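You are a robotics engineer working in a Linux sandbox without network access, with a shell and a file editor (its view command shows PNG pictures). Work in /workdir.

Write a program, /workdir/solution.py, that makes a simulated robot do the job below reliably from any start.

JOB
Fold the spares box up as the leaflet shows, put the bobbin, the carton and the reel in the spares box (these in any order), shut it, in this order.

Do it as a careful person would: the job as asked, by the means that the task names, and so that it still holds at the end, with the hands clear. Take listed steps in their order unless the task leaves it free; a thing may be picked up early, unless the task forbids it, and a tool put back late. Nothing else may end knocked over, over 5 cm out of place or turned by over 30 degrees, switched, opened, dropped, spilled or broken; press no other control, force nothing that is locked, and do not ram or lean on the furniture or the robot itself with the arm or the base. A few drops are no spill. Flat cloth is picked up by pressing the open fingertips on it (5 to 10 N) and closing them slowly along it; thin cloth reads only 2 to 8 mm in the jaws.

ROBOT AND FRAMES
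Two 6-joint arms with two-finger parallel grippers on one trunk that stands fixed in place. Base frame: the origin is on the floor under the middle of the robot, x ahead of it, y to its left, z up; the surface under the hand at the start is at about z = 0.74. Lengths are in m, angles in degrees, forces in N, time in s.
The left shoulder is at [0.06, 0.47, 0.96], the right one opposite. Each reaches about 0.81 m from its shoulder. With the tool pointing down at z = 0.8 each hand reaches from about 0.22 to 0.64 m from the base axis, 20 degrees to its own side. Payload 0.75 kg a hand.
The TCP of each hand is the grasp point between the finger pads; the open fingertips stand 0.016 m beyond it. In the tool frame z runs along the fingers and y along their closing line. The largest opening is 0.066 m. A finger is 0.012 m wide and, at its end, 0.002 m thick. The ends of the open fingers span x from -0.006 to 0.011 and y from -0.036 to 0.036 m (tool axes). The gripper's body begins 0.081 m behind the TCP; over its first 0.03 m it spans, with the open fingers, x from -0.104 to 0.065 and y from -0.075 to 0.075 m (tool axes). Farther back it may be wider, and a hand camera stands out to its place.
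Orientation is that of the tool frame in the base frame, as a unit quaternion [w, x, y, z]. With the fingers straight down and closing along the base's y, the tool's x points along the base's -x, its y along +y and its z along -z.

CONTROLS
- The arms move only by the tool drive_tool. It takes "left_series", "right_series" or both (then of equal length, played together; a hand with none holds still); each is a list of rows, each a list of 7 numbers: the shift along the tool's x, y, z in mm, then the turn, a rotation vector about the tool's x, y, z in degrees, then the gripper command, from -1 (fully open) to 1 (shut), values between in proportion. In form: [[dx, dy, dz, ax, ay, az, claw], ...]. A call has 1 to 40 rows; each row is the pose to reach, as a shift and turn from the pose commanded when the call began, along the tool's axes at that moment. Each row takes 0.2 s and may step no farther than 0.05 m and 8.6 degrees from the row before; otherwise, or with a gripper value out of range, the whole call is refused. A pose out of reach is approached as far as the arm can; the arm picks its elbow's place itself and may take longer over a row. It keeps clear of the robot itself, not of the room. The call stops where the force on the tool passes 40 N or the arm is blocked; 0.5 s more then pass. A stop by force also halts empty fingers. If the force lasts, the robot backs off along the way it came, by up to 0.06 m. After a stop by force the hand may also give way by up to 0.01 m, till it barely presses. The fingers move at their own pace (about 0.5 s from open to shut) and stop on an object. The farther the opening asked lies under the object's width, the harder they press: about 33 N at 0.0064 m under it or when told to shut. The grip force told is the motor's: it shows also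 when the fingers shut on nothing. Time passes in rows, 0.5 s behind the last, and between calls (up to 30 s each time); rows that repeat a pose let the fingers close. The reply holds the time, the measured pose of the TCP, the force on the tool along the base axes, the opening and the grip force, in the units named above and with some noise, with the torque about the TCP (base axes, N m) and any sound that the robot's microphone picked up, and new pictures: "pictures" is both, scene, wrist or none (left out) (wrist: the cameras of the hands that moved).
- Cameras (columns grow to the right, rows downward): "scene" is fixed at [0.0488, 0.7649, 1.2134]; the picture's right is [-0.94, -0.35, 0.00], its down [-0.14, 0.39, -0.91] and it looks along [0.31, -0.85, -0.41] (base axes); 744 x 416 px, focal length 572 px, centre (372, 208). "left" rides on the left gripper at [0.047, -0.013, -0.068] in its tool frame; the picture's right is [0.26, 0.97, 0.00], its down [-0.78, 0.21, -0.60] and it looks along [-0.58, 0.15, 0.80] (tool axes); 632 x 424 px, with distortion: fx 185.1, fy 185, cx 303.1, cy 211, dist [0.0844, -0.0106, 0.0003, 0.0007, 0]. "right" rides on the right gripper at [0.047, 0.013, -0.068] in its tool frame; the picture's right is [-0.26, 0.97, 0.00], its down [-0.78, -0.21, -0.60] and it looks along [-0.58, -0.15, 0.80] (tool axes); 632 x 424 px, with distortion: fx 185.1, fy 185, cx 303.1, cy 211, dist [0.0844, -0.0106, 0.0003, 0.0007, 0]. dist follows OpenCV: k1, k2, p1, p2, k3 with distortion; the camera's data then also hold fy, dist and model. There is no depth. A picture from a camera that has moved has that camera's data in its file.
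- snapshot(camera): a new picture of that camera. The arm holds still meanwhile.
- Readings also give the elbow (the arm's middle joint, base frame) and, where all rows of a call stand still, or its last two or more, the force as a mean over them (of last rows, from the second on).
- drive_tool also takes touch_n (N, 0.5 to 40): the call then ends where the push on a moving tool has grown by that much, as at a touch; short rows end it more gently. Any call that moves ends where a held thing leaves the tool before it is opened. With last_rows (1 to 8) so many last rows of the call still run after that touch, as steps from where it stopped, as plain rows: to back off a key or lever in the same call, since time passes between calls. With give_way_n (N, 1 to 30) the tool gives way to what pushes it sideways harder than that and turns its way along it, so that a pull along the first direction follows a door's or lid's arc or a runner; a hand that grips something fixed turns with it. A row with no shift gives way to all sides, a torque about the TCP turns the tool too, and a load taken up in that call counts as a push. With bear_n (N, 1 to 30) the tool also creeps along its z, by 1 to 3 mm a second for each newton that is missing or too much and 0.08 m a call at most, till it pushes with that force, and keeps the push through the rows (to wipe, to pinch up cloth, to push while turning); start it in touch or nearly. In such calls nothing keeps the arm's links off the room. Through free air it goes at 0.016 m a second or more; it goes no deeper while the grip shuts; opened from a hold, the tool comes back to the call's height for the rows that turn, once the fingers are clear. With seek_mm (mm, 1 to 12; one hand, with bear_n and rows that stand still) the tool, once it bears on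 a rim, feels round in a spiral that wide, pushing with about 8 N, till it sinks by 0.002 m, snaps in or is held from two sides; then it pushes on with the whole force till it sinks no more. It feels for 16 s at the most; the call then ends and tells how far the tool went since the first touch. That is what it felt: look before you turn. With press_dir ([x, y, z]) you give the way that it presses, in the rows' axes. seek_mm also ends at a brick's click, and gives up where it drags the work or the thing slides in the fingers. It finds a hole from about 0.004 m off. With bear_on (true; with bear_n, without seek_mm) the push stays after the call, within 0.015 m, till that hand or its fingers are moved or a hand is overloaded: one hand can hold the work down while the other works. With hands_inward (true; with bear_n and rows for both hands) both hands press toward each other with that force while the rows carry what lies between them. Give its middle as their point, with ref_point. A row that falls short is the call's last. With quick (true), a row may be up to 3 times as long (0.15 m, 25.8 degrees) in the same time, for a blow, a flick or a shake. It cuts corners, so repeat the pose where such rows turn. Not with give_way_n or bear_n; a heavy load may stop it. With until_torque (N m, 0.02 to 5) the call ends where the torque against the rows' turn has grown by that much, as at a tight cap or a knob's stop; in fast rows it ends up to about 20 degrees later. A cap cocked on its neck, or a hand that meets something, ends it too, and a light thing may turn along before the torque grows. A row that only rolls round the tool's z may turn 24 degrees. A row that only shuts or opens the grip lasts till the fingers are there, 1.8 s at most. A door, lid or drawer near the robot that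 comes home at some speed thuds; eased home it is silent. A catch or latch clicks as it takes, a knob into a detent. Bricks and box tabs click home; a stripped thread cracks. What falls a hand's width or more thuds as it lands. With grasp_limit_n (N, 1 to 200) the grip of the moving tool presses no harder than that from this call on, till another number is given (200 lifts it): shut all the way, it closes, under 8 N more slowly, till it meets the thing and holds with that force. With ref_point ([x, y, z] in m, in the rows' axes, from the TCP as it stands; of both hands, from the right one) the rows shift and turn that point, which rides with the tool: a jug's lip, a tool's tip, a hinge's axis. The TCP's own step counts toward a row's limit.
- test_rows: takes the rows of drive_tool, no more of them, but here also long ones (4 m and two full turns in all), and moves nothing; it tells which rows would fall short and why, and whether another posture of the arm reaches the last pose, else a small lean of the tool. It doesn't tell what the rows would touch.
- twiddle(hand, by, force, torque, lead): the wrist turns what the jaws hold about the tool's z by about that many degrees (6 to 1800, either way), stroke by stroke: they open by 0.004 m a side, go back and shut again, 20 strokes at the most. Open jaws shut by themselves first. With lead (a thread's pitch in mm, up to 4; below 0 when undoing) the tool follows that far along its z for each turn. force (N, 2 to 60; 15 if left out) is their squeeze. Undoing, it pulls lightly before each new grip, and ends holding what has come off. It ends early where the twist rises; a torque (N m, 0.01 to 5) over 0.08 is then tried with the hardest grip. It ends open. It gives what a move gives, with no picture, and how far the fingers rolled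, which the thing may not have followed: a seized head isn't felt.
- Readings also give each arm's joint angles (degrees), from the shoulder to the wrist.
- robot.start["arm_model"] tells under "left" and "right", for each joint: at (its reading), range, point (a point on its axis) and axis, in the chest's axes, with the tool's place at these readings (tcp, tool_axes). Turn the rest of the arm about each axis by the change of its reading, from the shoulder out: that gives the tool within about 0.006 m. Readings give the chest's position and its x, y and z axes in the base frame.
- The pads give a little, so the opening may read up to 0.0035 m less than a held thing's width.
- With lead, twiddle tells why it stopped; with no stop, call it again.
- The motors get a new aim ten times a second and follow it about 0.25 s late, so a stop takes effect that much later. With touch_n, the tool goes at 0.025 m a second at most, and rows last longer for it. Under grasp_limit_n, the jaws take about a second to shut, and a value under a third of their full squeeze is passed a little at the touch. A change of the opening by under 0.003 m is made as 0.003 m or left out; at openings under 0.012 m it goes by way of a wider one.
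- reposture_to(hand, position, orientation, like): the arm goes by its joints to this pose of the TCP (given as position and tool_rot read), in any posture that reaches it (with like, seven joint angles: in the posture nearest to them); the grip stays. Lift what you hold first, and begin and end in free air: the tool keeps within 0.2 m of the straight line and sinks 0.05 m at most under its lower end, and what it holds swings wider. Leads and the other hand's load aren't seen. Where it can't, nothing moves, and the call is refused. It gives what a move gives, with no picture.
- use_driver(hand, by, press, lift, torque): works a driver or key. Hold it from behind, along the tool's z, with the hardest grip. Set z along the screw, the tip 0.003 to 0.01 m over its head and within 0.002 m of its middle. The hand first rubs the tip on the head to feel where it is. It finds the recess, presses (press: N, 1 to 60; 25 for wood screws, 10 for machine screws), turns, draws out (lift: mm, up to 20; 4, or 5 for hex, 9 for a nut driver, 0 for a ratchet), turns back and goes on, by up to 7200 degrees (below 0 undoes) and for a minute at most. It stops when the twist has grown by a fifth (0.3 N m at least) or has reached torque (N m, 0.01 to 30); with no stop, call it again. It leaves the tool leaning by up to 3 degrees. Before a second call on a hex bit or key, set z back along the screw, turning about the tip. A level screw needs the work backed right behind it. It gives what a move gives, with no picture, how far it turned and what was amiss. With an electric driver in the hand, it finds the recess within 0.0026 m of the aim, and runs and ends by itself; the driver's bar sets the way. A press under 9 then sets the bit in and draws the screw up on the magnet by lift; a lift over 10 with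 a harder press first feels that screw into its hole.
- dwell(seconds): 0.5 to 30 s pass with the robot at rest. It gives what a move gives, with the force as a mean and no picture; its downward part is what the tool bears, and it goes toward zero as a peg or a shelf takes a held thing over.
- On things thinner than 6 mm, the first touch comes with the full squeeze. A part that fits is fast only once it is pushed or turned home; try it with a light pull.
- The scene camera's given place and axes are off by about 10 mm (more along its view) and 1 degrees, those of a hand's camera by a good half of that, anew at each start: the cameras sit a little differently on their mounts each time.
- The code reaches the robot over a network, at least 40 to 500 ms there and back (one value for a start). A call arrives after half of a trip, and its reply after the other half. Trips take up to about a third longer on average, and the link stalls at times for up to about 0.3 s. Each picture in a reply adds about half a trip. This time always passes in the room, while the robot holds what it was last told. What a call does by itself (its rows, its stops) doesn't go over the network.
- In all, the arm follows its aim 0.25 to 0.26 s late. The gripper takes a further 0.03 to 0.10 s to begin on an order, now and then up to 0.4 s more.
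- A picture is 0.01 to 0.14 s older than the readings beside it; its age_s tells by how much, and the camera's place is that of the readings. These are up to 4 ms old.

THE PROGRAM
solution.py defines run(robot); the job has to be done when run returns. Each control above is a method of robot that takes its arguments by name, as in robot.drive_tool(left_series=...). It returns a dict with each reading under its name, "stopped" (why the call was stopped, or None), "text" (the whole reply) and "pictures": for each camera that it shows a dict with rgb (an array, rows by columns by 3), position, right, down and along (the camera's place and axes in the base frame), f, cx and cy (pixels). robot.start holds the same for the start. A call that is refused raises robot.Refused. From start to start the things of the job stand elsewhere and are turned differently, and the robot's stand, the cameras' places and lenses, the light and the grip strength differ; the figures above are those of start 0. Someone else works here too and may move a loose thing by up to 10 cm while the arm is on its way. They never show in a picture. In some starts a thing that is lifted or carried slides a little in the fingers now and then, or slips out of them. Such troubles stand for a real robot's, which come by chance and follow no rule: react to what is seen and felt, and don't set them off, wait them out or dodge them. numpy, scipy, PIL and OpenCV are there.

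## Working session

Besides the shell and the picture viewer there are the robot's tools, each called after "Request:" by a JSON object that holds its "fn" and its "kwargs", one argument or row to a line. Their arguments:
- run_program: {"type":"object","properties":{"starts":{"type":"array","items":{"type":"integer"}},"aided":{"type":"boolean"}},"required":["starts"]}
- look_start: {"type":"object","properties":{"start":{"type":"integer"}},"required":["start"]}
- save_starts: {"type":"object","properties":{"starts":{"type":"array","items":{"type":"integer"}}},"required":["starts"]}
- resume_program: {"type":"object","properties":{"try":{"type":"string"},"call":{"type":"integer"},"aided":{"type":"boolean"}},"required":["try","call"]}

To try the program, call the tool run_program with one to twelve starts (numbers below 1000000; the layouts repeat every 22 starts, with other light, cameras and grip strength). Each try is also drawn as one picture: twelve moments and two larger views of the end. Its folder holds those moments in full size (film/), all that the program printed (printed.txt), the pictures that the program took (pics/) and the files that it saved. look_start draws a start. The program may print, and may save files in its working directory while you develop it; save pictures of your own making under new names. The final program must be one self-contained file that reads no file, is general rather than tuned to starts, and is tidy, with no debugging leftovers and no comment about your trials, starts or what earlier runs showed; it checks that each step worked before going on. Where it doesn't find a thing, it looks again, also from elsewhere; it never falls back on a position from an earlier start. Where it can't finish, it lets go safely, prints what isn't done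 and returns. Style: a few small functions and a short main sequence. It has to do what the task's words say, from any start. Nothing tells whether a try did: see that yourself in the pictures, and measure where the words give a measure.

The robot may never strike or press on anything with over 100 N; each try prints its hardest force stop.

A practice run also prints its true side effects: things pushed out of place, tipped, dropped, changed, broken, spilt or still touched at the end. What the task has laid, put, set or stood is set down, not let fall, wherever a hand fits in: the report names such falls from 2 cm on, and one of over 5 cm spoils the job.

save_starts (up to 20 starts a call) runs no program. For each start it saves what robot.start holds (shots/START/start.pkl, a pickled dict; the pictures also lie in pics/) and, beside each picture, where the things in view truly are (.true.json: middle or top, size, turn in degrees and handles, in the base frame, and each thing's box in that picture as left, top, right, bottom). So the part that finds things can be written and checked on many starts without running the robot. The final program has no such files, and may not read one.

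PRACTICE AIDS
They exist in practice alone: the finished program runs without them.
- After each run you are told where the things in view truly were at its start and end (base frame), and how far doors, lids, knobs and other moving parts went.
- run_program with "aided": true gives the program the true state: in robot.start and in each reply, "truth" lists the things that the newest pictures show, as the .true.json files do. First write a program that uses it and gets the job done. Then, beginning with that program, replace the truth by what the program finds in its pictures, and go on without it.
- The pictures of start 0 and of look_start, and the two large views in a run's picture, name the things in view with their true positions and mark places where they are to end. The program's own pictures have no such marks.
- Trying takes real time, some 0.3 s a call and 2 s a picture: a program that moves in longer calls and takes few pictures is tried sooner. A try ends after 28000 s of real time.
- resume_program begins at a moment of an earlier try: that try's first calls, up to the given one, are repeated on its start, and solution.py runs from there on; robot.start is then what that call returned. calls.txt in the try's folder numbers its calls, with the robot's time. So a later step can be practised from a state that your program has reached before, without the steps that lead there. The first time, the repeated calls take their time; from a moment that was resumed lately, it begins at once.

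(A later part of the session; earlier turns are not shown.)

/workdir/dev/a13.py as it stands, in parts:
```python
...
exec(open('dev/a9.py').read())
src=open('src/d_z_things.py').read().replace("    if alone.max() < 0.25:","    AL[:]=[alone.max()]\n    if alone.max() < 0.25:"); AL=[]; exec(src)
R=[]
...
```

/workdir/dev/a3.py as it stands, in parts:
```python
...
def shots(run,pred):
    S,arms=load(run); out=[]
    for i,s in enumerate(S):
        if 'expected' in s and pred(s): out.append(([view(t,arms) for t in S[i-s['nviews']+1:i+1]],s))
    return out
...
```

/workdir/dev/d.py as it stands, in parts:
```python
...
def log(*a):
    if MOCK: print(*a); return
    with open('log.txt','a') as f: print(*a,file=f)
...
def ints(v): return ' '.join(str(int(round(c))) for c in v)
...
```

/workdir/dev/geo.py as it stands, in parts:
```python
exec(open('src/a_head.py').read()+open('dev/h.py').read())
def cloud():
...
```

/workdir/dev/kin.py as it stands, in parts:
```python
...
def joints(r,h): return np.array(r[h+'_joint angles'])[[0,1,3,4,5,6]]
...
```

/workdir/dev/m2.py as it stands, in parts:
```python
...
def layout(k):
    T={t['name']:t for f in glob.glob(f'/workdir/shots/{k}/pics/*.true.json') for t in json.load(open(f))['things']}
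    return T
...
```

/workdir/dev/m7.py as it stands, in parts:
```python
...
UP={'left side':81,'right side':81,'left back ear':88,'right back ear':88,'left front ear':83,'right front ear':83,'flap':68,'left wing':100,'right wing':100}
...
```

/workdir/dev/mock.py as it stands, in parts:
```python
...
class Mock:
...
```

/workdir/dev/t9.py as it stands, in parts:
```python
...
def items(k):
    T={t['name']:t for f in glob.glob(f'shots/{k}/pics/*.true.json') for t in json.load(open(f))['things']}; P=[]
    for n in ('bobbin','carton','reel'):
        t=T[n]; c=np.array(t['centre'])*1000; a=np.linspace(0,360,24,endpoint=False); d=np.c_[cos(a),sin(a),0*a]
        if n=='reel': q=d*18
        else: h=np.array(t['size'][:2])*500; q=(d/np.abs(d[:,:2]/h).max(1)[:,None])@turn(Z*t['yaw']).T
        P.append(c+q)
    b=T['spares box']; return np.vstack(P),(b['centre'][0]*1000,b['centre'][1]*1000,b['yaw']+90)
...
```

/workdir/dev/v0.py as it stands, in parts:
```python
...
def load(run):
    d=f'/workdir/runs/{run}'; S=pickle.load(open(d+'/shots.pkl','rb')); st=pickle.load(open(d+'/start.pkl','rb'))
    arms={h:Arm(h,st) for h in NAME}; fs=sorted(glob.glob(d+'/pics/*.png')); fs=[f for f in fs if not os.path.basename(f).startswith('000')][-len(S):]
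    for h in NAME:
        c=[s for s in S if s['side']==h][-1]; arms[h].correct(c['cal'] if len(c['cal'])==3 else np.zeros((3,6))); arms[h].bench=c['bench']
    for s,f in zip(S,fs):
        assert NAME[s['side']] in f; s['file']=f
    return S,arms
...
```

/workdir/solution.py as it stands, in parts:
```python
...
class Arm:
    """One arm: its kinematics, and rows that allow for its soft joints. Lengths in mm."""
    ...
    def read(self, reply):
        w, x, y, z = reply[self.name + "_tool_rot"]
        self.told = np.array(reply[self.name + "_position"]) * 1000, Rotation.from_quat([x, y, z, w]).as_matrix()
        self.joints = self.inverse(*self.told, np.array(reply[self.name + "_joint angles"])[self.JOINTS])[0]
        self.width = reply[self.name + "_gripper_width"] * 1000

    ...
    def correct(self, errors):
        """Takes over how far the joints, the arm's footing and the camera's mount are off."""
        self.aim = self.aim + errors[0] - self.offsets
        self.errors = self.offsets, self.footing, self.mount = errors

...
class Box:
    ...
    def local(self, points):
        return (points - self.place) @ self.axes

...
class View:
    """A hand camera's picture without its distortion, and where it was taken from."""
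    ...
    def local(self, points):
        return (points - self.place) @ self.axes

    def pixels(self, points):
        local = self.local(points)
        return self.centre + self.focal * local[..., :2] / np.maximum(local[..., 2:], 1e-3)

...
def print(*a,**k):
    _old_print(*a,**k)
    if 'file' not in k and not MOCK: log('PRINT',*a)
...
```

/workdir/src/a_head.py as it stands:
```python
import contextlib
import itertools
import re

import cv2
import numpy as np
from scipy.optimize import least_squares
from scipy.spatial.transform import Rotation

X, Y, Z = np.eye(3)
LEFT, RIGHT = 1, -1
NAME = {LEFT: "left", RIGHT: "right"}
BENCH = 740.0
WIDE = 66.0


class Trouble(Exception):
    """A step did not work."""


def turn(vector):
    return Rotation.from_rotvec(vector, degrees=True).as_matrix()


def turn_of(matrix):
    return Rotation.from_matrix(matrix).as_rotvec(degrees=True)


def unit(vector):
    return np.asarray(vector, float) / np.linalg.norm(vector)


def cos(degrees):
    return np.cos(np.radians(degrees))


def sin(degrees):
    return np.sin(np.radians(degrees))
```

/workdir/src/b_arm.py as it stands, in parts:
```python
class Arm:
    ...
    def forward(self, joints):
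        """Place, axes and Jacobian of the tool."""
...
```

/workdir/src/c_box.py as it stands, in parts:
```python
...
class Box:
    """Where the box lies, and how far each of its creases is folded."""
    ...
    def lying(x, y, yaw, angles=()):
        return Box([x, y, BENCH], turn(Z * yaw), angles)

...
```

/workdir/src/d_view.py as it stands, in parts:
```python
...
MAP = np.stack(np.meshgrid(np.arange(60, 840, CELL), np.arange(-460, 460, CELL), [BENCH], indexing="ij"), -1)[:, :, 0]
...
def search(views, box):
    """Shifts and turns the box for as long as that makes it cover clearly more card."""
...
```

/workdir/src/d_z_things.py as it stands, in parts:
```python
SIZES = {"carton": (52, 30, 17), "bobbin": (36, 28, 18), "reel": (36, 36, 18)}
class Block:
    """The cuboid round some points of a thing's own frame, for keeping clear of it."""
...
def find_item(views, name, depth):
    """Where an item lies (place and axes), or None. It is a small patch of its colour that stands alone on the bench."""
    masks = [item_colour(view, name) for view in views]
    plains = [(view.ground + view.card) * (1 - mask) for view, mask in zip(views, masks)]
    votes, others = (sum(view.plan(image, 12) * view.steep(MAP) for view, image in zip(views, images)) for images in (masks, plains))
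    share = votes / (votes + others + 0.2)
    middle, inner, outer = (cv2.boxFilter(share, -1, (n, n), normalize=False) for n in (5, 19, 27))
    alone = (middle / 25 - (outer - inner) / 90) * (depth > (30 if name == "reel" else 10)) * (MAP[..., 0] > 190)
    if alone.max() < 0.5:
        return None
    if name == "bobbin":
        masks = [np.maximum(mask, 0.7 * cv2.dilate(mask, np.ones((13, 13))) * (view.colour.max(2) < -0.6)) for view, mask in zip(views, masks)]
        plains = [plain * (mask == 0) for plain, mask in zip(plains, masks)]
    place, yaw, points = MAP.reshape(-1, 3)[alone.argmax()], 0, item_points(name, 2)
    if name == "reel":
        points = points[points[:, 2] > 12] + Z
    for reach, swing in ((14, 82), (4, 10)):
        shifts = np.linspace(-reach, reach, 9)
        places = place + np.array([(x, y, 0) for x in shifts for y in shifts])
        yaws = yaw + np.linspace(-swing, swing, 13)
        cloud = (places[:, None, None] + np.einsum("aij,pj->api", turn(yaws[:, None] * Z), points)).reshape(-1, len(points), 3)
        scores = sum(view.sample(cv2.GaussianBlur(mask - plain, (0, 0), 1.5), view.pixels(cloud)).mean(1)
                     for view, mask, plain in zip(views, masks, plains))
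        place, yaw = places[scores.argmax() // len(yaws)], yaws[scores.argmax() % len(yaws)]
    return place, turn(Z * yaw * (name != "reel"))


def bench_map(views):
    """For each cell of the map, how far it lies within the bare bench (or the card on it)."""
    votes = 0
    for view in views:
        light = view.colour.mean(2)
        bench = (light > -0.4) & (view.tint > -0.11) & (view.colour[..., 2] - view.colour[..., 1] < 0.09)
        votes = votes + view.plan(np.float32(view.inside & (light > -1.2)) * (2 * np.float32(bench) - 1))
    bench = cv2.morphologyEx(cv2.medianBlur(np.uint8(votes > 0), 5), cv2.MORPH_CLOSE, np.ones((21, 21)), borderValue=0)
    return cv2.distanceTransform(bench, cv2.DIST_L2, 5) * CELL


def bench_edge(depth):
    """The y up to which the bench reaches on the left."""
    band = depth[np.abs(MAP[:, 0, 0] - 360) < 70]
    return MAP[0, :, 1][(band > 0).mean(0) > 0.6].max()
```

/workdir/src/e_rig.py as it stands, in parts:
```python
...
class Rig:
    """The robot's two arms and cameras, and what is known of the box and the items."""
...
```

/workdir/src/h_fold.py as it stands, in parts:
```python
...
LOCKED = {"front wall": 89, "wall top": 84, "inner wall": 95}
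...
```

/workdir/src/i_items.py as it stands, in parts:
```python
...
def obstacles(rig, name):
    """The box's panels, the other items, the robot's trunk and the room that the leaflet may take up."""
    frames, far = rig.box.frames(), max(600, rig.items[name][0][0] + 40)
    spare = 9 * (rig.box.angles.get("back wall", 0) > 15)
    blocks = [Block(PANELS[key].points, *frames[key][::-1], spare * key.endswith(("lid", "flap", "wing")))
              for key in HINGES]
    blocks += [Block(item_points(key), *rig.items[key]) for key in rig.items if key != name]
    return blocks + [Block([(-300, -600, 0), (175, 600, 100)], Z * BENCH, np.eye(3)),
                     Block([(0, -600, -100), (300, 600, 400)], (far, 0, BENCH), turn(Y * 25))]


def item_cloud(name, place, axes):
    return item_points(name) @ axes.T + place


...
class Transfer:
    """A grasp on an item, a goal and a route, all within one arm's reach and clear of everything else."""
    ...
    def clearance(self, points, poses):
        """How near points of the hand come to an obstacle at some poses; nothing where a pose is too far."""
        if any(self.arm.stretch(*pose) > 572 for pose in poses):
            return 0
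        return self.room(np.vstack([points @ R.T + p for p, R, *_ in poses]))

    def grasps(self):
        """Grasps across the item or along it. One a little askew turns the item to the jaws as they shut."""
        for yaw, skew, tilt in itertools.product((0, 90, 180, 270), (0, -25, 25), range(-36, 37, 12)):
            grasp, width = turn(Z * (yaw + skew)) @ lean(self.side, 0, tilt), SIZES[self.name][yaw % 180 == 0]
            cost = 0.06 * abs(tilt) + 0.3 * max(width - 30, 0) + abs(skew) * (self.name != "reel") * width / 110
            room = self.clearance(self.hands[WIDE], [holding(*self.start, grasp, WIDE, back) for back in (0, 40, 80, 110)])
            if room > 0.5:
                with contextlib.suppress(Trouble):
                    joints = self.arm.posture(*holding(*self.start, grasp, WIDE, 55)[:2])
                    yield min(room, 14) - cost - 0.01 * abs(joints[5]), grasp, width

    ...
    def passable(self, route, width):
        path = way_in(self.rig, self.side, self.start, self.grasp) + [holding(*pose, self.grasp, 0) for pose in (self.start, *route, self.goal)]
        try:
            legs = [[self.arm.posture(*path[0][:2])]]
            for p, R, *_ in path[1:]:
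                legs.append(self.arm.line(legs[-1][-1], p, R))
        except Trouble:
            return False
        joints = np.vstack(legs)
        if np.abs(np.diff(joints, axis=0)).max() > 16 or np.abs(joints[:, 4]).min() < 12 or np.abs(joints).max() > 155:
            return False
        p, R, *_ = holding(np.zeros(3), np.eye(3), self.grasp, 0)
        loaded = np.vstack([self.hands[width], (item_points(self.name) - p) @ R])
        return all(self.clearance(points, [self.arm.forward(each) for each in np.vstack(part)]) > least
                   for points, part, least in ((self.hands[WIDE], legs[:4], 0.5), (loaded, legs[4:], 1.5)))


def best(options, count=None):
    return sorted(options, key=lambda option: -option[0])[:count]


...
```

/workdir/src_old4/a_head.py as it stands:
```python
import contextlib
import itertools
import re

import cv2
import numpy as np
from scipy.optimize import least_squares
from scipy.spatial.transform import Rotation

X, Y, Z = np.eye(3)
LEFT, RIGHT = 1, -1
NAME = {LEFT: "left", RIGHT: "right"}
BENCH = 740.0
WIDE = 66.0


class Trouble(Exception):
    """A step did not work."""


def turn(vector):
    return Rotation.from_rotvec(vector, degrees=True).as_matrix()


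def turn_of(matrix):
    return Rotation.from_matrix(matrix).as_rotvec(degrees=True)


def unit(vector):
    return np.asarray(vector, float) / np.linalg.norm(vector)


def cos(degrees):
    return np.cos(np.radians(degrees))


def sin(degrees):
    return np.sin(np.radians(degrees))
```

View /workdir/runs/063_start82/film.png

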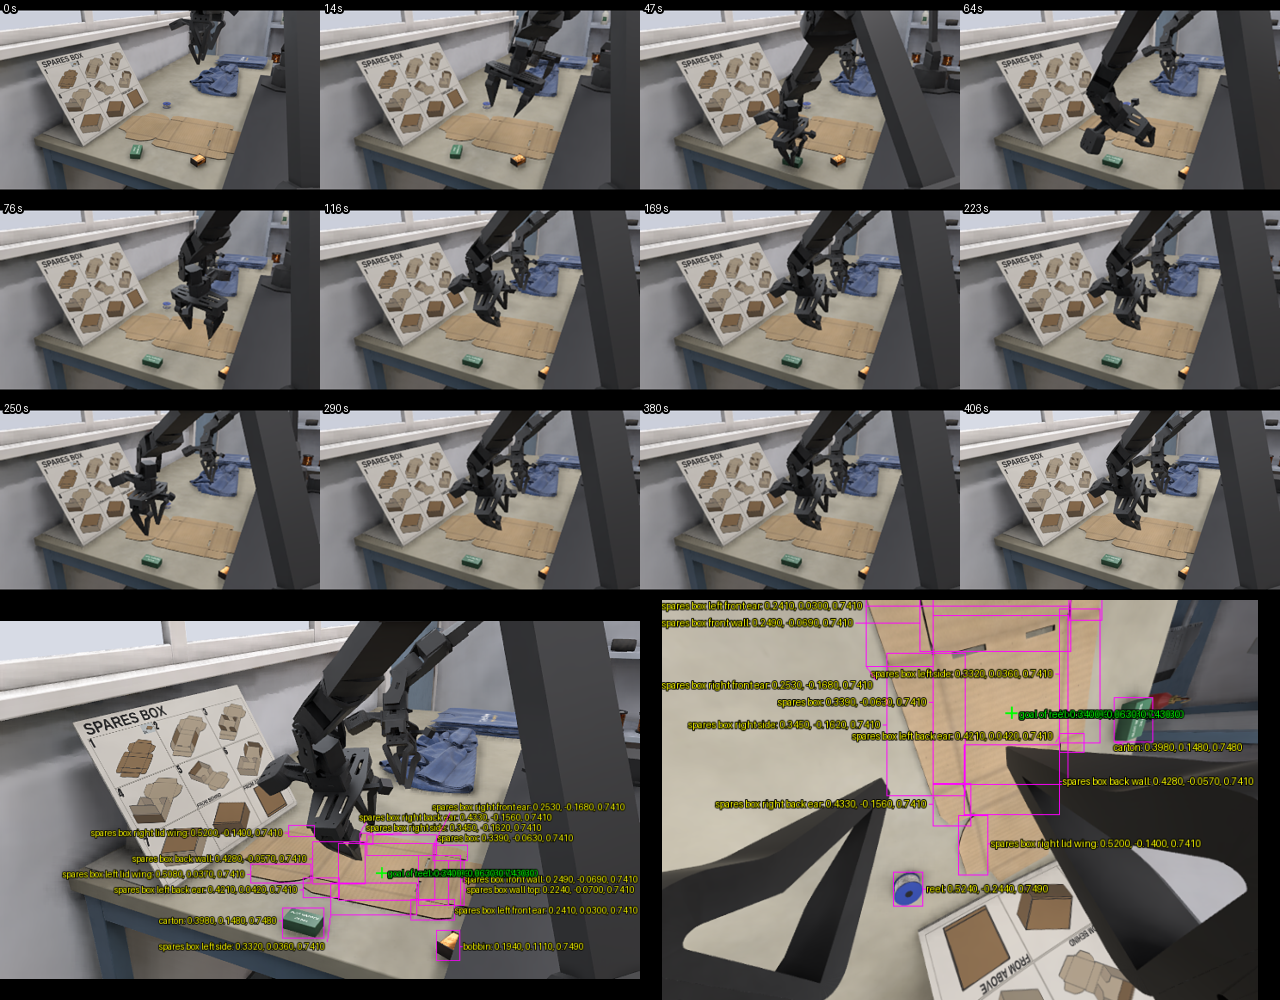

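```bash
cd /workdir; cat dev/m7.py | head -n 40; cat dev/mock.py | head -n 70; sed -n 45,75p runs/063_start82/log.txt | cut -c1-160; ls runs/063_start82/pics | head -n 40
```

```text
"""planner monte carlo: an item is moved at the start (mode 0), after some folds (1) or at packing (2)"""
import sys,time; sys.path.insert(0,'/workdir/dev')
from m2 import *
ns,_,_=load(0); globals().update({a:b for a,b in ns.items() if not a.startswith('__') and a not in('load','print','log')})
UP={'left side':81,'right side':81,'left back ear':88,'right back ear':88,'left front ear':83,'right front ear':83,'flap':68,'left wing':100,'right wing':100}
def go(seed):
    rs=np.random.RandomState(seed); k=seed%22; mode=seed//22%3
    T=layout(k); b=T['spares box']; m=Mock(ns,k,(0,0,0)); rig=Rig(m); rig.box=Box.lying(b['centre'][0]*1000,b['centre'][1]*1000,b['yaw']+90)
    E=185 if k in(4,9,11,13,14,15,16,17) else 240 if k in (2,18,19,20) else 350 if k==12 else 288
    rig.depth=np.maximum(np.minimum(E-MAP[...,1],MAP[...,0]-215),0); rig.lane=np.clip(bench_edge(rig.depth)-220,-45,25); rig.near=LEFT if rig.lane>0 else RIGHT
    rig.items={n:(np.r_[np.array(T[n]['centre'][:2])*1000,740],turn([0,0,T[n]['yaw']*(n!='reel')])) for n in SIZES}
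    far=max(600,*(p[0][0]+30 for p in rig.items.values())); note=['']
    def shove(name):
        for _ in range(100):
            a=rs.uniform(0,360); p=rig.items[name][0]+rs.uniform(50,100)*np.array([cos(a),sin(a),0]); R=turn(Z*rs.uniform(-10,10)*(name!='reel'))@rig.items[name][1]; c=item_cloud(name,p,R)
            sol=[s for s in rig.box.solids().values()]
            near=max(cv2.pointPolygonTest(cv2.convexHull(np.float32(s[:,:2])),(float(q[0]),float(q[1])),True) for s in sol for q in c[:24])
            oth=min(Block(item_points(o),*rig.items[o]).distance(c).min() for o in SIZES if o!=name)
            if near<-8 and oth>8 and c[:,1].max()<E-5 and c[:,0].min()>225 and c[:,0].max()<far: rig.items[name]=p,R; note[0]=f'{name}>{ints(p[:2])}'; return
    def tr(rig,name,*places):
        side=LEFT if locate(rig,name)[:,1].mean()>rig.lane else RIGHT
        p=Transfer(rig,name,side,places); rig.items[name]=p.goal[0]*[1,1,0]+[0,0,740],p.goal[1]
    ns['transfer']=tr; ns['bring']=lambda *a:0; who=list(SIZES)[rs.randint(3)]; at=''
    try:
        if mode==0: shove(who)
        at='start'; make_room(rig); rig.box=Box.lying(265,rig.lane,0,UP)
        if mode==1: shove(who)
        at='mid'; make_room(rig); rig.box=Box.lying(362,rig.lane,0,{**UP,**LOCKED,'back wall':48,'lid':17})
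        at='pack'
        for n in SIZES:
            if mode==2 and n==who: shove(who)
            pack(rig,n)
        return True
    except Trouble as why: print(seed,k,mode,at,note[0],why,'lane',rig.lane,'box',ints(rig.box.spot),{n[:3]:ints(np.r_[p[0][:2],turn_of(p[1])[2]]) for n,p in rig.items.items()},flush=True); return False
if __name__=='__main__':
    t=time.time(); r=[go(s) for s in eval(sys.argv[1])]; print(sum(r),'of',len(r),round(time.time()-t),'s')
"""offline robot: follows rows exactly; reports clearances"""
import sys, pickle, numpy as np
from scipy.spatial import cKDTree
from scipy.spatial.transform import Rotation
def slab(x0,x1,y0,y1,z0,z1,d=7):
    g=np.stack(np.meshgrid(*[np.linspace(a,b,max(2,int(abs(b-a)/d)+1)) for a,b in((x0,x1),(y0,y1),(z0,z1))]),-1).reshape(-1,3)
    return g[(np.isclose(g,g.min(0))|np.isclose(g,g.max(0))).any(1)]
def gripper(side,gap):
    P=[]
    for d in range(0,86,5):
        w0,w1=-6-.4*min(d,63),6+.31*min(d,63)
        if d>70: w0,w1=-22,22
        for s in(1,-1): P.append(slab(w0,w1,s*gap/2,s*(gap/2+2+.36*min(d,75)),16-d,16-d))
    n=sum(map(len,P))
    P+=[slab(-25,25,-62,62,-69,-100),slab(-25,25,-62-gap/5,62+gap/5,-81,-104),slab(-30,38,-62,62,-98,-101),slab(40,66,-13*side-10,-13*side+10,-71,-99),slab(-27,27,-27,27,-100,-215),slab(-110,-60,-21,21,-97,-150),slab(-70,-25,-12,12,-125,-140)]
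    return np.vstack(P),n
class Refused(Exception): pass
class Mock:
    Refused=Refused
    def __init__(s,ns,start,pose,leaf=610,quiet=False):
        s.ns=ns; s.start=pickle.load(open(f'/workdir/shots/{start}/start.pkl','rb')); s.r=dict(s.start); s.t=0; s.leaf=leaf; s.pose=pose
        s.arms={h:ns['Arm'](h,s.start) for h in (1,-1)}; s.q={h:a.joints.copy() for h,a in s.arms.items()}; s.cmd={h:a.told for h,a in s.arms.items()}; s.gap={1:66,-1:66}; s.rep=''; s.off={1:np.zeros(6),-1:np.zeros(6)}
    def cloud(s,h,q):
        a=s.arms[h]; p,R,_=a.forward(q); P,n=gripper(h,s.gap[h]); P=P@R.T+p
        Rm,t=np.eye(3),np.zeros(3); pts=[]
        for point,step in zip(a.points,s.ns['turn'](a.axes*(q-a.zero)[:,None])): pts.append(Rm@point+t); Rm,t=Rm@step,Rm@(point-step@point)+t
        fore=np.linspace(pts[2],pts[4],30); ring=slab(-20,20,-20,20,-20,20,20)
        return np.vstack([P,(fore[:,None]+ring).reshape(-1,3)]),n
    def drive_tool(s,left_series=None,right_series=None,**kw):
        turn=s.ns['turn']; ser={h:v for h,v in((1,left_series),(-1,right_series)) if v}; n=len(next(iter(ser.values()))); assert n<=40,n
        c0=dict(s.cmd); m=dict(hh=999,trunk=999,bench=999,leaf=999,dq=0,reach=0,q5=99,roll=0); bad=''
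        for i in range(n):
            for h,v in ser.items():
                r=np.array(v[i]); pr=np.array(v[i-1]) if i else np.zeros(7); p0,R0=c0[h]
                da=s.ns['turn_of'](turn(pr[3:6]).T@turn(r[3:6]))
                if np.linalg.norm(r[:3]-pr[:3])>50 or np.linalg.norm(da)>8.6: bad+=f' STEP{i}'
                assert -1<=r[6]<=1,r
                s.cmd[h]=p0+R0@r[:3],R0@turn(r[3:6]); a=s.arms[h]; q,ok=a.inverse(*s.cmd[h],s.q[h]); s.gap[h]=(1-r[6])*33
                if not ok: bad+=f' IK{h}:{i}'
                m['dq']=max(m['dq'],np.abs(q-s.q[h]).max()); s.q[h]=q; m['q5']=min(m['q5'],abs(q[4])); m['roll']=max(m['roll'],abs(q[5]))
                p,R=s.cmd[h]; m['reach']=max(m['reach'],np.linalg.norm(p-200*R[:,2]-a.points[1]))
            C={h:s.cloud(h,s.q[h]+s.off[h]) for h in(1,-1)}
            m['hh']=min(m['hh'],cKDTree(C[1][0]).query(C[-1][0],distance_upper_bound=80)[0].min())
            for h in ser:
                P,k=C[h]; m['trunk']=min(m['trunk'],np.maximum(P[:,0]-168,P[:,2]-840).min()); m['bench']=min(m['bench'],P[k:,2].min()-740)
                L=P[np.abs(P[:,1]-s.pose[1])<220]
                if len(L): m['leaf']=min(m['leaf'],((s.leaf-L[:,0])*.9+(L[:,2]-740)*.42).min())
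        s.t+=n*.2+.7; lim=dict(hh=11,trunk=5,bench=22,leaf=11,q5=9)
        s.rep=bad+''.join(f' {k}={v:.0f}' for k,v in m.items() if (k in lim and v<lim[k]) or (k=='dq' and v>16) or (k=='reach' and v>578) or (k=='roll' and v>160))
        return s.reply()
    def reply(s):
        r=dict(s.r); r['stopped']=None; r['text']=''; r['time_s']=round(s.t,1); r['pictures']={}
        for h,a in s.arms.items():
            p,R,_=a.forward(s.q[h]); x,y,z,w=Rotation.from_matrix(R).as_quat(); n=a.name
            r[n+'_position']=p/1000; r[n+'_tool_rot']=[w,x,y,z]; r[n+'_joint angles']=np.insert(s.q[h],2,0); r[n+'_gripper_width']=s.gap[h]/1000
        return r
    def reposture_to(s,**k): s.rep=''; return s.reply()
    def dwell(s,seconds): s.t+=seconds; s.rep=''; return s.reply()
    def snapshot(s,camera): s.rep=''; return s.reply()
if __name__=='__main__':
    for pose in eval(sys.argv[1]):
        ns={'__name__':'sol'}; exec(open('/workdir/solution.py').read(),ns); ns['MOCK']=True; ns['Arm'].STIFFNESS=1e15; ns['Arm'].LAG=0; ns['Arm'].SAG=0; ns['DQ']={1:np.zeros(6),-1:np.zeros(6)}
        m=Mock(ns,20,pose); print('==',pose); ns['run'](m); print('time',round(m.t))
48 t120 approach<transfer l:e[0 0 0]F[1 0 3]w65.5  
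  item carton n1 err[1 0 2]
50 t122 approach<transfer l:e[1 0 -2]F[-1 0 -4]w65.5  
  plan carton 400 147 tilt0 gy0 way0 -> 400 148 0 6s
51 t129 fly<approach l:e[0 1 -3]F[7 -7 -2]w65.5 r:e[-2 -1 2]F[3 2 -2]w66.1  
52 t130 approach<transfer l:e[1 0 0]F[1 -1 3]w65.5  
  item carton n1 err[0 0 0]
54 t132 settle<transfer l:e[0 1 1]F[1 -1 2]w65.5  
55 t135 transfer<set_aside l:e[-1 1 -2]F[-4 3 5]w28.8  
56 t136 transfer<set_aside l:e[-1 3 -6]F[-1 2 -4]w28.8 carton=(395,151,776,-179,1) 
57 t136 transfer<set_aside l:e[-1 1 -4]F[-1 0 -3]w28.8  
58 t137 transfer<set_aside l:e[1 -1 1]F[1 -2 1]w28.8 carton=(398,147,761,-179,1) 
59 t138 transfer<set_aside l:e[0 0 -1]F[2 0 6]w28.8 carton=(397,148,749,-180,0) 
60 t139 transfer<set_aside l:e[-1 1 -4]F[1 -1 0]w40.9  
61 t141 transfer<set_aside l:e[1 -1 -2]F[-1 0 -3]w40.9  
62 t143 fly<park l:e[-1 0 -2]F[7 -6 -3]w65.8 r:e[1 1 3]F[-5 -3 1]w66.1  
  item bobbin not found in 2 views
  see [274] d[0 0 0] err[-0.4 -0.3 -0. ] 
PRINT Went wrong: fold_side 1: there is no clear way for the bobbin
65 t169 fly<park l:e[-2 -1 3]F[-1 1 -2]w65.8 r:e[3 3 2]F[-2 -1 1]w66.1  
  item bobbin not found in 2 views
  see [233] d[0 0 0] err[-0.5  0.1  0. ] 
PRINT Went wrong: fold_side 1: there is no clear way for the bobbin
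68 t196 fly<park l:e[0 -3 6]F[-2 2 2]w65.8 r:e[0 1 -1]F[2 1 1]w66.1  
  item carton n2 err[1 -2 43]
  item bobbin not found in 2 views
  see [230] d[0 0 0] err[-0.4  0.1  0. ] 
PRINT Went wrong: fold_side 1: there is no clear way for the bobbin
71 t223 fly<park l:e[1 -1 2]F[-1 1 1]w65.8 r:e[-3 0 -4]F[2 2 -2]w66.1  
  item carton n2 err[1 -6 46]
  item bobbin not found in 2 views
000_left.json
000_left.png
000_right.json
000_right.png
000_scene.json
000_scene.png
002_left.json
002_left.png
003_right.json
003_right.png
005_left.json
005_left.png
006_right.json
006_right.png
009_left.json
009_left.png
010_right.json
010_right.png
012_left.json
012_left.png
013_right.json
013_right.png
016_left.json
016_left.png
017_right.json
017_right.png
019_left.json
019_left.png
020_right.json
020_right.png
024_left.json
024_left.png
036_left.json
036_left.png
037_right.json
037_right.png
042_left.json
042_left.png
050_left.json
050_left.png
```

View /workdir/runs/063_start82/pics/042_left.png

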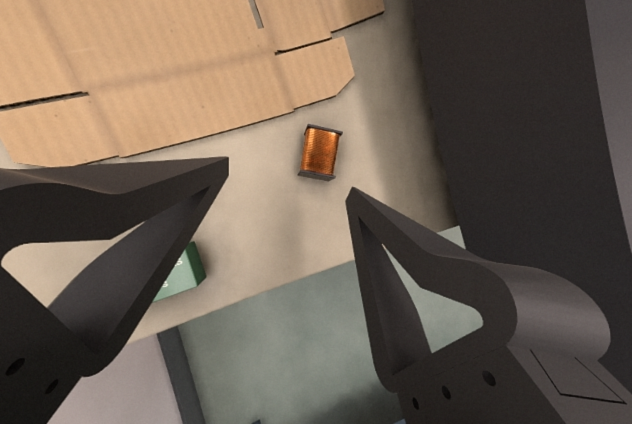

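View /workdir/runs/063_start82/pics/000_scene.png

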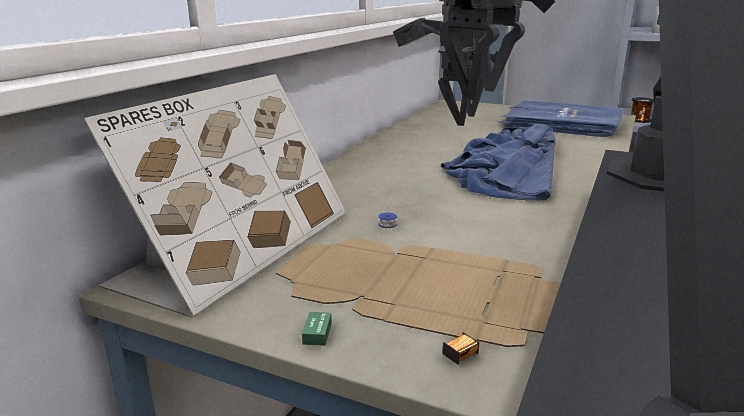

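```bash
cd /workdir; cat > dev/s1.py <<'E'
import json,cv2,numpy as np,pickle,sys
sys.path.insert(0,'/workdir/dev')
ns={'__name__':'x'}; exec(open('solution.py').read(),ns); globals().update({k:v for k,v in ns.items() if not k.startswith('__') and k not in('print','log')})
S=pickle.load(open('runs/063_start82/shots.pkl','rb')); st=pickle.load(open('runs/063_start82/start.pkl','rb'))
import glob
files=sorted(f for f in glob.glob('runs/063_start82/pics/*.png') if not f.split('/')[-1].startswith('000'))
cal={s['side']:s['cal'] for s in S}
out=[]
for i,(s,f) in enumerate(zip(S,files)):
    if i>17: break
    a=Arm(s['side'],st); a.joints=s['joints']; a.correct(cal[s['side']])
    rgb=cv2.imread(f)[...,::-1]; v=View({**s['pic'],'rgb':rgb},a)
    im=np.uint8(np.clip((np.exp(v.log)-8)/255,0,1)**0.55*255)[...,::-1].copy()
    if s['side']==1 and i in(2,8,10,16,15):
        for (x,z),c in (((160,840),(0,0,255)),((160,800),(0,255,0)),((160,760),(255,0,0))):
            P=np.array([(x,y,z) for y in range(-300,301,20)],float); P=P[v.local(P)[:,2]>20]
            for p in v.pixels(P):
                if np.abs(p).max()<2000: cv2.circle(im,tuple(np.int32(p)),1,c,-1)
        cv2.putText(im,f'{i} {v.place.round()}',(5,15),0,.5,(0,255,255)); out.append(im)
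print(len(out)); out=out[:4]
while len(out)<4: out.append(out[0]*0)
cv2.imwrite('/tmp/s.png',np.vstack([np.hstack(out[:2]),np.hstack(out[2:])]))
E
python3 dev/s1.py
```

```text
5
```

View /tmp/s.png

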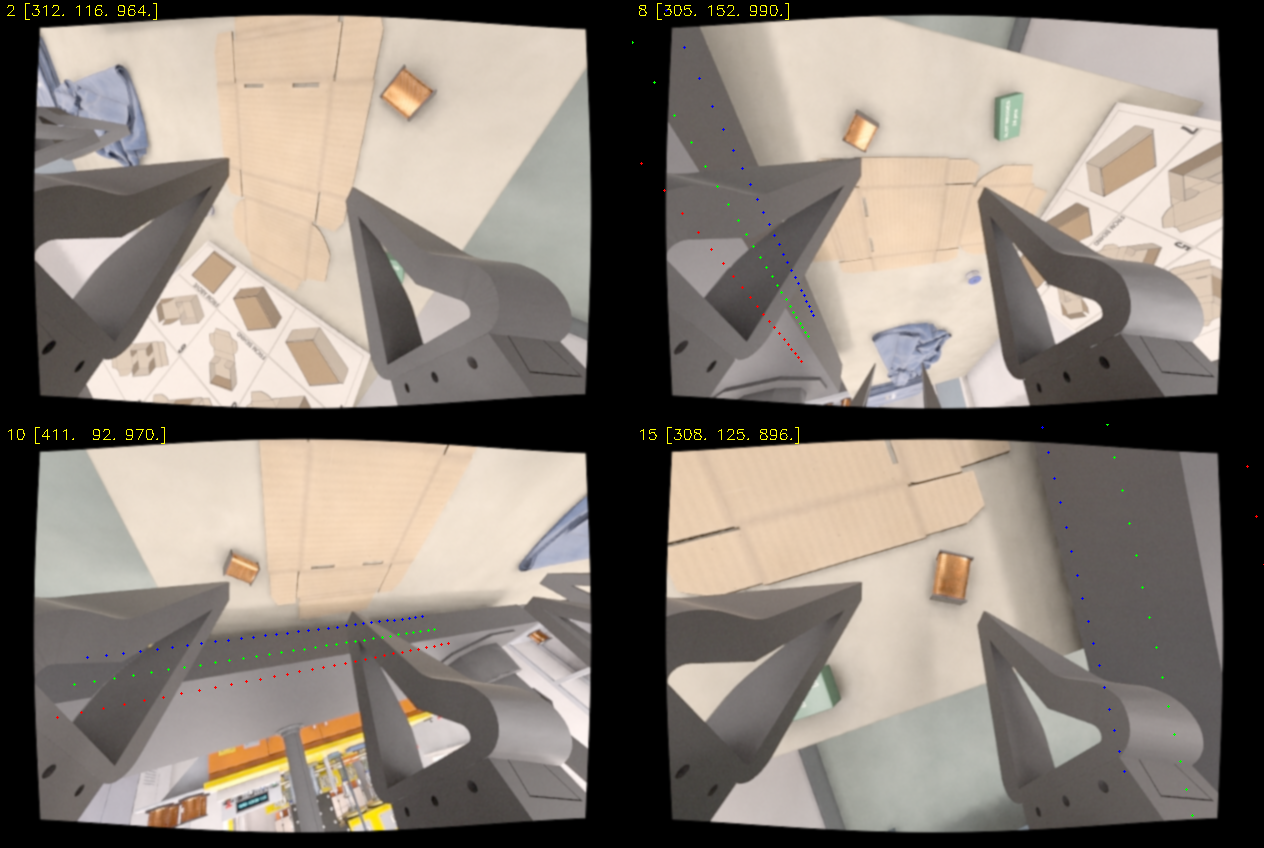

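```bash
cd /workdir; cat >> dev/s1.py <<'E'
V={}
for i in (8,10,15):
    s=S[i]; a=Arm(s['side'],st); a.joints=s['joints']; a.correct(cal[s['side']]); V[i]=View({**s['pic'],'rgb':cv2.imread(files[i])[...,::-1]},a)
def ray(i,p):
    v=V[i]; d=v.axes@np.r_[(np.array(p)-v.centre)/v.focal,1]; return v.place[[0,2]],d[[0,2]]
for name,obs in (('low',((10,(300,197)),(15,(423,146)),(8,(103,105)))),('top',((10,(300,232)),(15,(568,130)),(8,(56,150))))):
    A=[];b=[]
    for i,p in obs:
        o,d=ray(i,p); n=unit([d[1],-d[0]]); A.append(n); b.append(n@o)
    x=np.linalg.lstsq(np.array(A),np.array(b),rcond=None)[0]; print(name,x,np.array(A)@x-b)
print(V[15].log[146,400:440:2].mean(1).round(1)); print(V[15].log[130,550:590:2].mean(1).round(1)); print(V[10].log[180:250:2,300].mean(1).round(1))
E
python3 dev/s1.py; grep -a -h "out of reach" runs/*/log.txt | cut -c1-260 | sort | uniq -c | sort -rn | head -n 12
```

```text
5
low [167.2 743.3] [ 2.3 -2.8  0.5]
top [180.4 830.2] [ 4.6 -3.5 -1.2]
[4.8 4.7 4.7 4.7 4.6 4.6 4.6 4.5 4.5 4.5 4.4 4.3 4.2 4.1 3.9 3.8 3.8 3.9 3.9 3.8]
[3.9 3.9 3.9 3.9 3.9 3.9 3.9 3.9 4.1 4.5 4.6 4.6 4.6 4.6 4.6 4.6 4.6 4.6 4.6 4.3]
[5.1 5.  4.9 4.8 4.8 4.7 4.7 4.6 4.5 4.5 4.3 4.2 4.1 4.  4.  4.  4.  4.  4.  4.  4.  4.  4.  4.  4.  4.  4.  4.  4.  4.4 4.5 4.5 4.5 4.5 4.5]
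     12 PRINT Went wrong: fold_front: a pose is out of reach
      2     left hand out of reach, approached as far as the arm can: row 8 (row 8: the arm would meet the robot's body; short by 0.01 m and 0.0 degrees)
      2     left hand out of reach, approached as far as the arm can: row 4 (row 4: the arm would meet the robot's body; short by 0.01 m and 0.0 degrees)
      2     left hand out of reach, approached as far as the arm can: row 4 (row 4: the arm would meet the robot's body; short by 0.008 m and 0.0 degrees)
      2     left hand out of reach, approached as far as the arm can: row 3 (row 3: the arm would meet the robot's body; short by 0.01 m and 0.0 degrees)
      2     left hand out of reach, approached as far as the arm can: row 1 (row 1: the arm would meet the robot's body; short by 0.008 m and 1.0 degrees)
      1 PRINT Not done: folding the box, putting the items in, shutting the box (fold_front: a pose is out of reach)
      1 PRINT Not done: folding the box, putting the items in, seeing that all items are still in, shutting the box (fold_front: a pose is out of reach)
      1     left hand out of reach, approached as far as the arm can: row 8 (row 8: the arm would meet the robot's body; short by 0.006 m and 0.0 degrees)
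      1     left hand out of reach, approached as far as the arm can: row 5 (row 5: the arm would meet the robot's body; short by 0.008 m and 0.0 degrees)
      1     left hand out of reach, approached as far as the arm can: row 4 (row 4: the arm would meet the robot's body; short by 0.009 m and 0.0 degrees)
      1     left hand out of reach, approached as far as the arm can: row 3 (row 3: the arm would meet the robot's body; short by 0.006 m and 0.0 degrees)
```

View /workdir/runs/063_start82/pics/050_left.png

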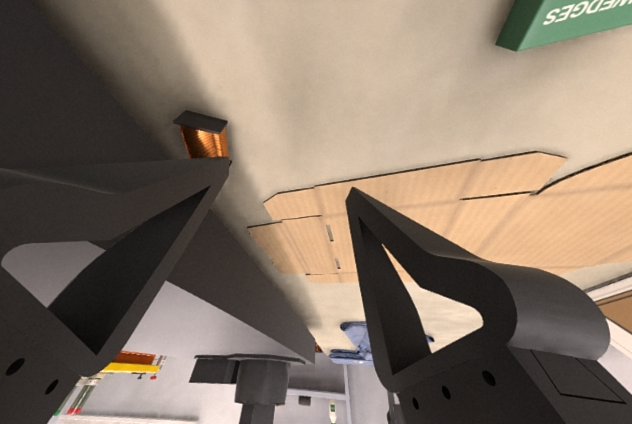

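```bash
cd /workdir; python3 - <<'E'
import re,glob
# all mover events seen so far
for f in sorted(glob.glob('runs/0[3-6]*/log.txt')):
    last={};ev=[]
    for l in open(f,errors='ignore'):
        for n,x,y,z in re.findall(r'(bobbin|carton|reel)=\((-?\d+),(-?\d+),(\d+)',l):
            p=(int(x),int(y),int(z))
            held=re.search(r'transfer<|let_go|move<',l) and 'approach' not in l
            if n in last and not held and p[2]<751 and last[n][2]<751 and abs(p[0]-last[n][0])+abs(p[1]-last[n][1])>12: ev.append((n,l.split()[0],last[n][:2],p[:2]))
            last[n]=p
    if ev: print(f.split('/')[1],ev)
E
```

```text
041_start0 [('carton', '327', (437, 208), (356, 212))]
041_start12 [('reel', '31', (421, -119), (359, -151))]
047_start16 [('bobbin', '37', (278, 89), (274, 108)), ('bobbin', '316', (479, 146), (471, 99)), ('bobbin', '318', (471, 99), (467, 74))]
048_start25 [('bobbin', '35', (458, 176), (517, 183)), ('bobbin', '37', (517, 183), (556, 188))]
048_start39 [('reel', '350', (480, -226), (414, -239))]
048_start40 [('reel', '22', (361, -143), (297, -155))]
056_start51 [('carton', '293', (569, 236), (523, 241)), ('carton', '295', (523, 241), (494, 243))]
056_start56 [('carton', '300', (421, 305), (376, 271))]
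057_start67 [('reel', '51', (372, -208), (301, -230))]
057_start74 [('bobbin', '35', (306, 180), (248, 196)), ('bobbin', '37', (248, 196), (227, 201))]
057_start77 [('carton', '296', (392, 148), (364, 112)), ('carton', '298', (364, 112), (341, 83))]
057_start79 [('bobbin', '35', (439, 123), (482, 81)), ('bobbin', '37', (482, 81), (504, 61))]
063_start82 [('bobbin', '35', (278, 88), (259, 94)), ('bobbin', '37', (259, 94), (194, 111))]
063_start83 [('bobbin', '281', (404, 136), (312, 122))]
063_start92 [('bobbin', '35', (509, 70), (552, 44)), ('bobbin', '37', (552, 44), (585, 24))]
```

```bash
cd /workdir; cat > dev/m10.py <<'E'
"""items close to the trunk"""
import sys,time; sys.path.insert(0,'/workdir/dev')
from m7 import *
def go(seed):
    rs=np.random.RandomState(seed); k=[16,0,9,8,2,18][seed%6]
    T=layout(k); b=T['spares box']; m=Mock(ns,k,(0,0,0)); rig=Rig(m); rig.box=Box.lying(b['centre'][0]*1000,b['centre'][1]*1000,b['yaw']+90)
    E=185 if k in(4,9,11,13,14,15,16,17) else 240 if k in (2,18,19,20) else 350 if k==12 else 288
    rig.depth=np.maximum(np.minimum(E-MAP[...,1],MAP[...,0]-100),0); rig.lane=np.clip(bench_edge(rig.depth)-220,-45,25); rig.near=LEFT if rig.lane>0 else RIGHT
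    rig.items={n:(np.r_[np.array(T[n]['centre'][:2])*1000,740],turn([0,0,T[n]['yaw']*(n!='reel')])) for n in SIZES}
    name=min(SIZES,key=lambda n:rig.items[n][0][0]); 
    R=turn(Z*rs.uniform(0,180)*(name!='reel')); p=rig.items[name][0].copy(); p[0]=rs.uniform(171,205)-item_cloud(name,np.zeros(3),R)[:,0].min(); p[1]+=np.sign(p[1])*rs.uniform(10,40)
    rig.items[name]=p,R
    if seed//6%2: rig.box=Box.lying(362,rig.lane,0,{**UP,**LOCKED,'back wall':48,'lid':17}); ch=(places_in_box,places_aside)
    else: ch=(places_aside,)
    if seed//6%2:
        for i,n in enumerate(SIZES):
            if n!=name: rig.items[n]=np.array([400+50*i,rig.lane+np.sign(p[1])*-200,740.]),np.eye(3)
    side=LEFT if p[1]>rig.lane else RIGHT; t=time.time()
    try:
        q=Transfer(rig,name,side,ch); print(seed,k,name,ints(p[:2]),round(turn_of(R)[2]),f"ok tilt{np.degrees(np.arcsin(q.grasp[2,0])):.0f} gy{np.degrees(np.arctan2(q.grasp[0,1],q.grasp[1,1])):.0f} way{q.way}",ints(q.goal[0]),round(time.time()-t),flush=True); return True
    except Trouble as why: print(seed,k,name,ints(p[:2]),round(turn_of(R)[2]),'FAIL edge',round(item_cloud(name,p,R)[:,0].min()),flush=True); return False
if __name__=='__main__':
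    t=time.time(); r=[go(s) for s in eval(sys.argv[1])]; print(sum(r),'of',len(r),round(time.time()-t),'s')
E
python3 - <<'E'
s=open('src/i_items.py').read()
a=s.index("        return all(self.clearance(points, [self.arm.forward(each)")
b=s.index("def best(")
s=s[:a]+'''        stages = (self.hands[WIDE], legs[:4], 0.5), (self.hands[width], legs[4:5], 1.5), (loaded, legs[5:], 1.5)
        return all(self.clearance(points, [self.arm.forward(each) for each in np.vstack(part)]) > least for points, part, least in stages)


'''+s[b:]
open('src/i_items.py','w').write(s)
E
./b dev/d.py; (timeout 500 python3 dev/m10.py "range(0,18)" > /tmp/a.txt &  timeout 500 python3 dev/m10.py "range(18,36)" > /tmp/b.txt; wait); cat /tmp/a.txt /tmp/b.txt
```

```text
0 16 bobbin 212 117 99 ok tilt24 gy90 way0 376 144 740 1
1 0 reel 213 -228 0 ok tilt24 gy0 way0 400 -225 740 4
2 9 reel 190 -268 0 ok tilt36 gy0 way0 400 -286 740 2
3 8 bobbin 212 199 99 ok tilt24 gy90 way0 376 240 740 4
4 2 bobbin 209 241 174 ok tilt24 gy-180 way0 496 196 740 3
5 18 carton 230 247 40 ok tilt36 gy0 way0 496 211 740 4
6 16 bobbin 204 124 161 ok tilt-12 gy-25 way1 335 -10 743 2
7 0 reel 216 -241 0 ok tilt0 gy-180 way1 362 -10 743 3
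8 9 reel 222 -278 0 ok tilt0 gy-180 way1 362 -71 743 5
9 8 bobbin 207 205 2 ok tilt-12 gy-180 way1 335 51 743 3
10 2 bobbin 194 231 139 ok tilt36 gy155 way1 344 29 743 2
11 18 carton 202 255 32 ok tilt-24 gy-155 way2 389 29 743 2
12 16 bobbin 219 107 28 ok tilt36 gy0 way0 376 144 740 1
13 0 reel 197 -253 0 ok tilt36 gy0 way0 400 -225 740 3
14 9 reel 215 -278 0 ok tilt24 gy0 way0 400 -286 740 5
15 8 bobbin 199 192 153 ok tilt36 gy155 way0 376 240 740 2
16 2 bobbin 212 229 40 ok tilt-36 gy-180 way0 520 196 740 3
17 18 carton 217 247 53 ok tilt36 gy25 way0 496 211 740 3
18 of 18 52 s
18 16 bobbin 209 125 117 ok tilt-12 gy-65 way1 344 -16 743 2
19 0 reel 215 -235 0 ok tilt0 gy-180 way1 362 -10 743 3
20 9 reel 220 -279 0 ok tilt0 gy-180 way1 362 -71 743 5
21 8 bobbin 201 212 9 ok tilt-24 gy-180 way2 335 45 743 2
22 2 bobbin 210 225 38 ok tilt-12 gy-155 way2 335 42 743 3
23 18 carton 220 264 93 ok tilt24 gy115 way1 389 42 743 3
24 16 bobbin 214 129 173 ok tilt24 gy-180 way0 376 144 740 1
25 0 reel 209 -236 0 ok tilt24 gy0 way0 400 -225 740 4
26 9 reel 207 -275 0 ok tilt24 gy0 way0 400 -286 740 4
27 8 bobbin 216 212 77 ok tilt24 gy90 way0 376 240 740 4
28 2 bobbin 212 216 131 ok tilt36 gy155 way0 496 196 740 3
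29 18 carton 211 243 155 ok tilt36 gy-180 way0 304 196 740 3
30 16 bobbin 204 119 116 ok tilt-12 gy-65 way1 344 -16 743 2
31 0 reel 222 -251 0 ok tilt0 gy-180 way1 362 -10 743 3
32 9 reel 202 -269 0 ok tilt24 gy0 way1 380 -71 743 4
33 8 bobbin 209 202 45 ok tilt-24 gy-155 way2 344 38 743 2
34 2 bobbin 217 215 7 ok tilt-12 gy-180 way1 335 42 743 4
35 18 carton 200 248 82 ok tilt24 gy90 way1 389 42 743 2
18 of 18 55 s
```

```bash
cd /workdir; python3 - <<'E'
s=open('src/i_items.py').read()
s=s.replace("Block([(-300, -600, 0), (175, 600, 100)], Z * BENCH, np.eye(3))","Block([(-300, -600, 0), (TRUNK, 600, 102)], Z * BENCH, np.eye(3))")
s=s.replace("yield min(room, 14) - cost - 0.01 * abs(joints[5]), grasp, width","yield min(room, 14) + min(room, 7) - cost - 0.01 * abs(joints[5]), grasp, width")
open('src/i_items.py','w').write(s)
s=open('src/a_head.py').read()
s=s.replace("BENCH = 740.0\n","BENCH = 740.0\nTRUNK = 181.0\n")
open('src/a_head.py','w').write(s)
s=open('src/d_z_things.py').read()
s=s.replace("(MAP[..., 0] > 190)","(MAP[..., 0] > TRUNK)")
s=s.replace("""np.ones((21, 21)), borderValue=0)
    return""","""np.ones((21, 21)), borderValue=0)
    shaded = np.searchsorted(MAP[:, 0, 0], TRUNK + 50)
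    bench[:shaded] = bench[shaded]
    return""")
open('src/d_z_things.py','w').write(s)
E
./b dev/d.py; (timeout 500 python3 dev/m10.py "range(0,18)" > /tmp/a.txt &  timeout 500 python3 dev/m10.py "range(18,36)" > /tmp/b.txt; wait); cat /tmp/a.txt /tmp/b.txt | cut -d' ' -f3- ; ls dev/t1[0-4].py; head -n 30 dev/t14.py
```

```text
bobbin 212 117 99 ok tilt36 gy90 way0 376 144 740 1
reel 213 -228 0 ok tilt-12 gy-180 way0 400 -225 740 4
reel 190 -268 0 ok tilt36 gy0 way0 400 -286 740 2
bobbin 212 199 99 ok tilt36 gy90 way0 376 240 740 3
bobbin 209 241 174 ok tilt36 gy-180 way0 520 196 740 3
carton 230 247 40 ok tilt36 gy0 way0 496 211 740 4
bobbin 204 124 161 ok tilt-24 gy-25 way1 344 -10 743 2
reel 216 -241 0 ok tilt-12 gy-180 way1 353 -1 743 3
reel 222 -278 0 ok tilt0 gy-180 way1 362 -71 743 4
bobbin 207 205 2 ok tilt-24 gy-180 way2 335 45 743 3
bobbin 194 231 139 FAIL edge 172
carton 202 255 32 ok tilt24 gy25 way1 362 42 743 6
bobbin 219 107 28 ok tilt36 gy0 way0 376 144 740 1
reel 197 -253 0 ok tilt36 gy0 way0 400 -225 740 2
reel 215 -278 0 ok tilt24 gy0 way0 400 -286 740 4
bobbin 199 192 153 ok tilt36 gy155 way0 376 240 740 1
bobbin 212 229 40 ok tilt36 gy25 way0 496 196 740 2
carton 217 247 53 ok tilt36 gy25 way0 496 211 740 3
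18 47 s
bobbin 209 125 117 ok tilt-12 gy-65 way1 344 -16 743 2
reel 215 -235 0 ok tilt-12 gy-180 way1 353 -1 743 3
reel 220 -279 0 ok tilt24 gy0 way1 380 -71 743 5
bobbin 201 212 9 ok tilt-24 gy-180 way2 335 45 743 2
bobbin 210 225 38 ok tilt-24 gy-155 way2 344 36 743 2
carton 220 264 93 ok tilt24 gy115 way1 389 42 743 3
bobbin 214 129 173 ok tilt36 gy-180 way0 376 144 740 1
reel 209 -236 0 ok tilt36 gy0 way0 400 -225 740 3
reel 207 -275 0 ok tilt36 gy0 way0 400 -286 740 3
bobbin 216 212 77 ok tilt36 gy90 way0 376 240 740 3
bobbin 212 216 131 ok tilt36 gy155 way0 496 196 740 2
carton 211 243 155 ok tilt36 gy-180 way0 304 196 740 2
bobbin 204 119 116 ok tilt-12 gy-65 way1 344 -16 743 2
reel 222 -251 0 ok tilt0 gy-180 way1 362 -10 743 3
reel 202 -269 0 ok tilt24 gy0 way1 380 -71 743 3
bobbin 209 202 45 ok tilt-24 gy-155 way2 344 38 743 2
bobbin 217 215 7 ok tilt-12 gy-180 way1 335 42 743 3
carton 200 248 82 ok tilt24 gy90 way1 389 42 743 2
18 47 s
dev/t10.py
dev/t11.py
dev/t12.py
dev/t13.py
dev/t14.py
exec(open('dev/v0.py').read()); exec(open('src/e_rig.py').read())
st=pickle.load(open('shots/20/start.pkl','rb')); a=Arm(LEFT,st)
for p,R in (((310,140,0),lean(1,42)),((310,140,0),lean(1,30)),((440,130,0),lean(1,42)),((520,80,0),lean(1,42)),((340,80,0),lean(1,30))):
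    q=a.posture(np.array(p)+Z*BENCH-R@[0,33,16],R); J=a.forward(q)[2][:3]; C=J@np.diag(1/a.STIFFNESS)@J.T
    print(p,q.round(),'\nC mm/N',C.round(2).tolist(),'\nK',np.linalg.inv(C).round(2).tolist())
```

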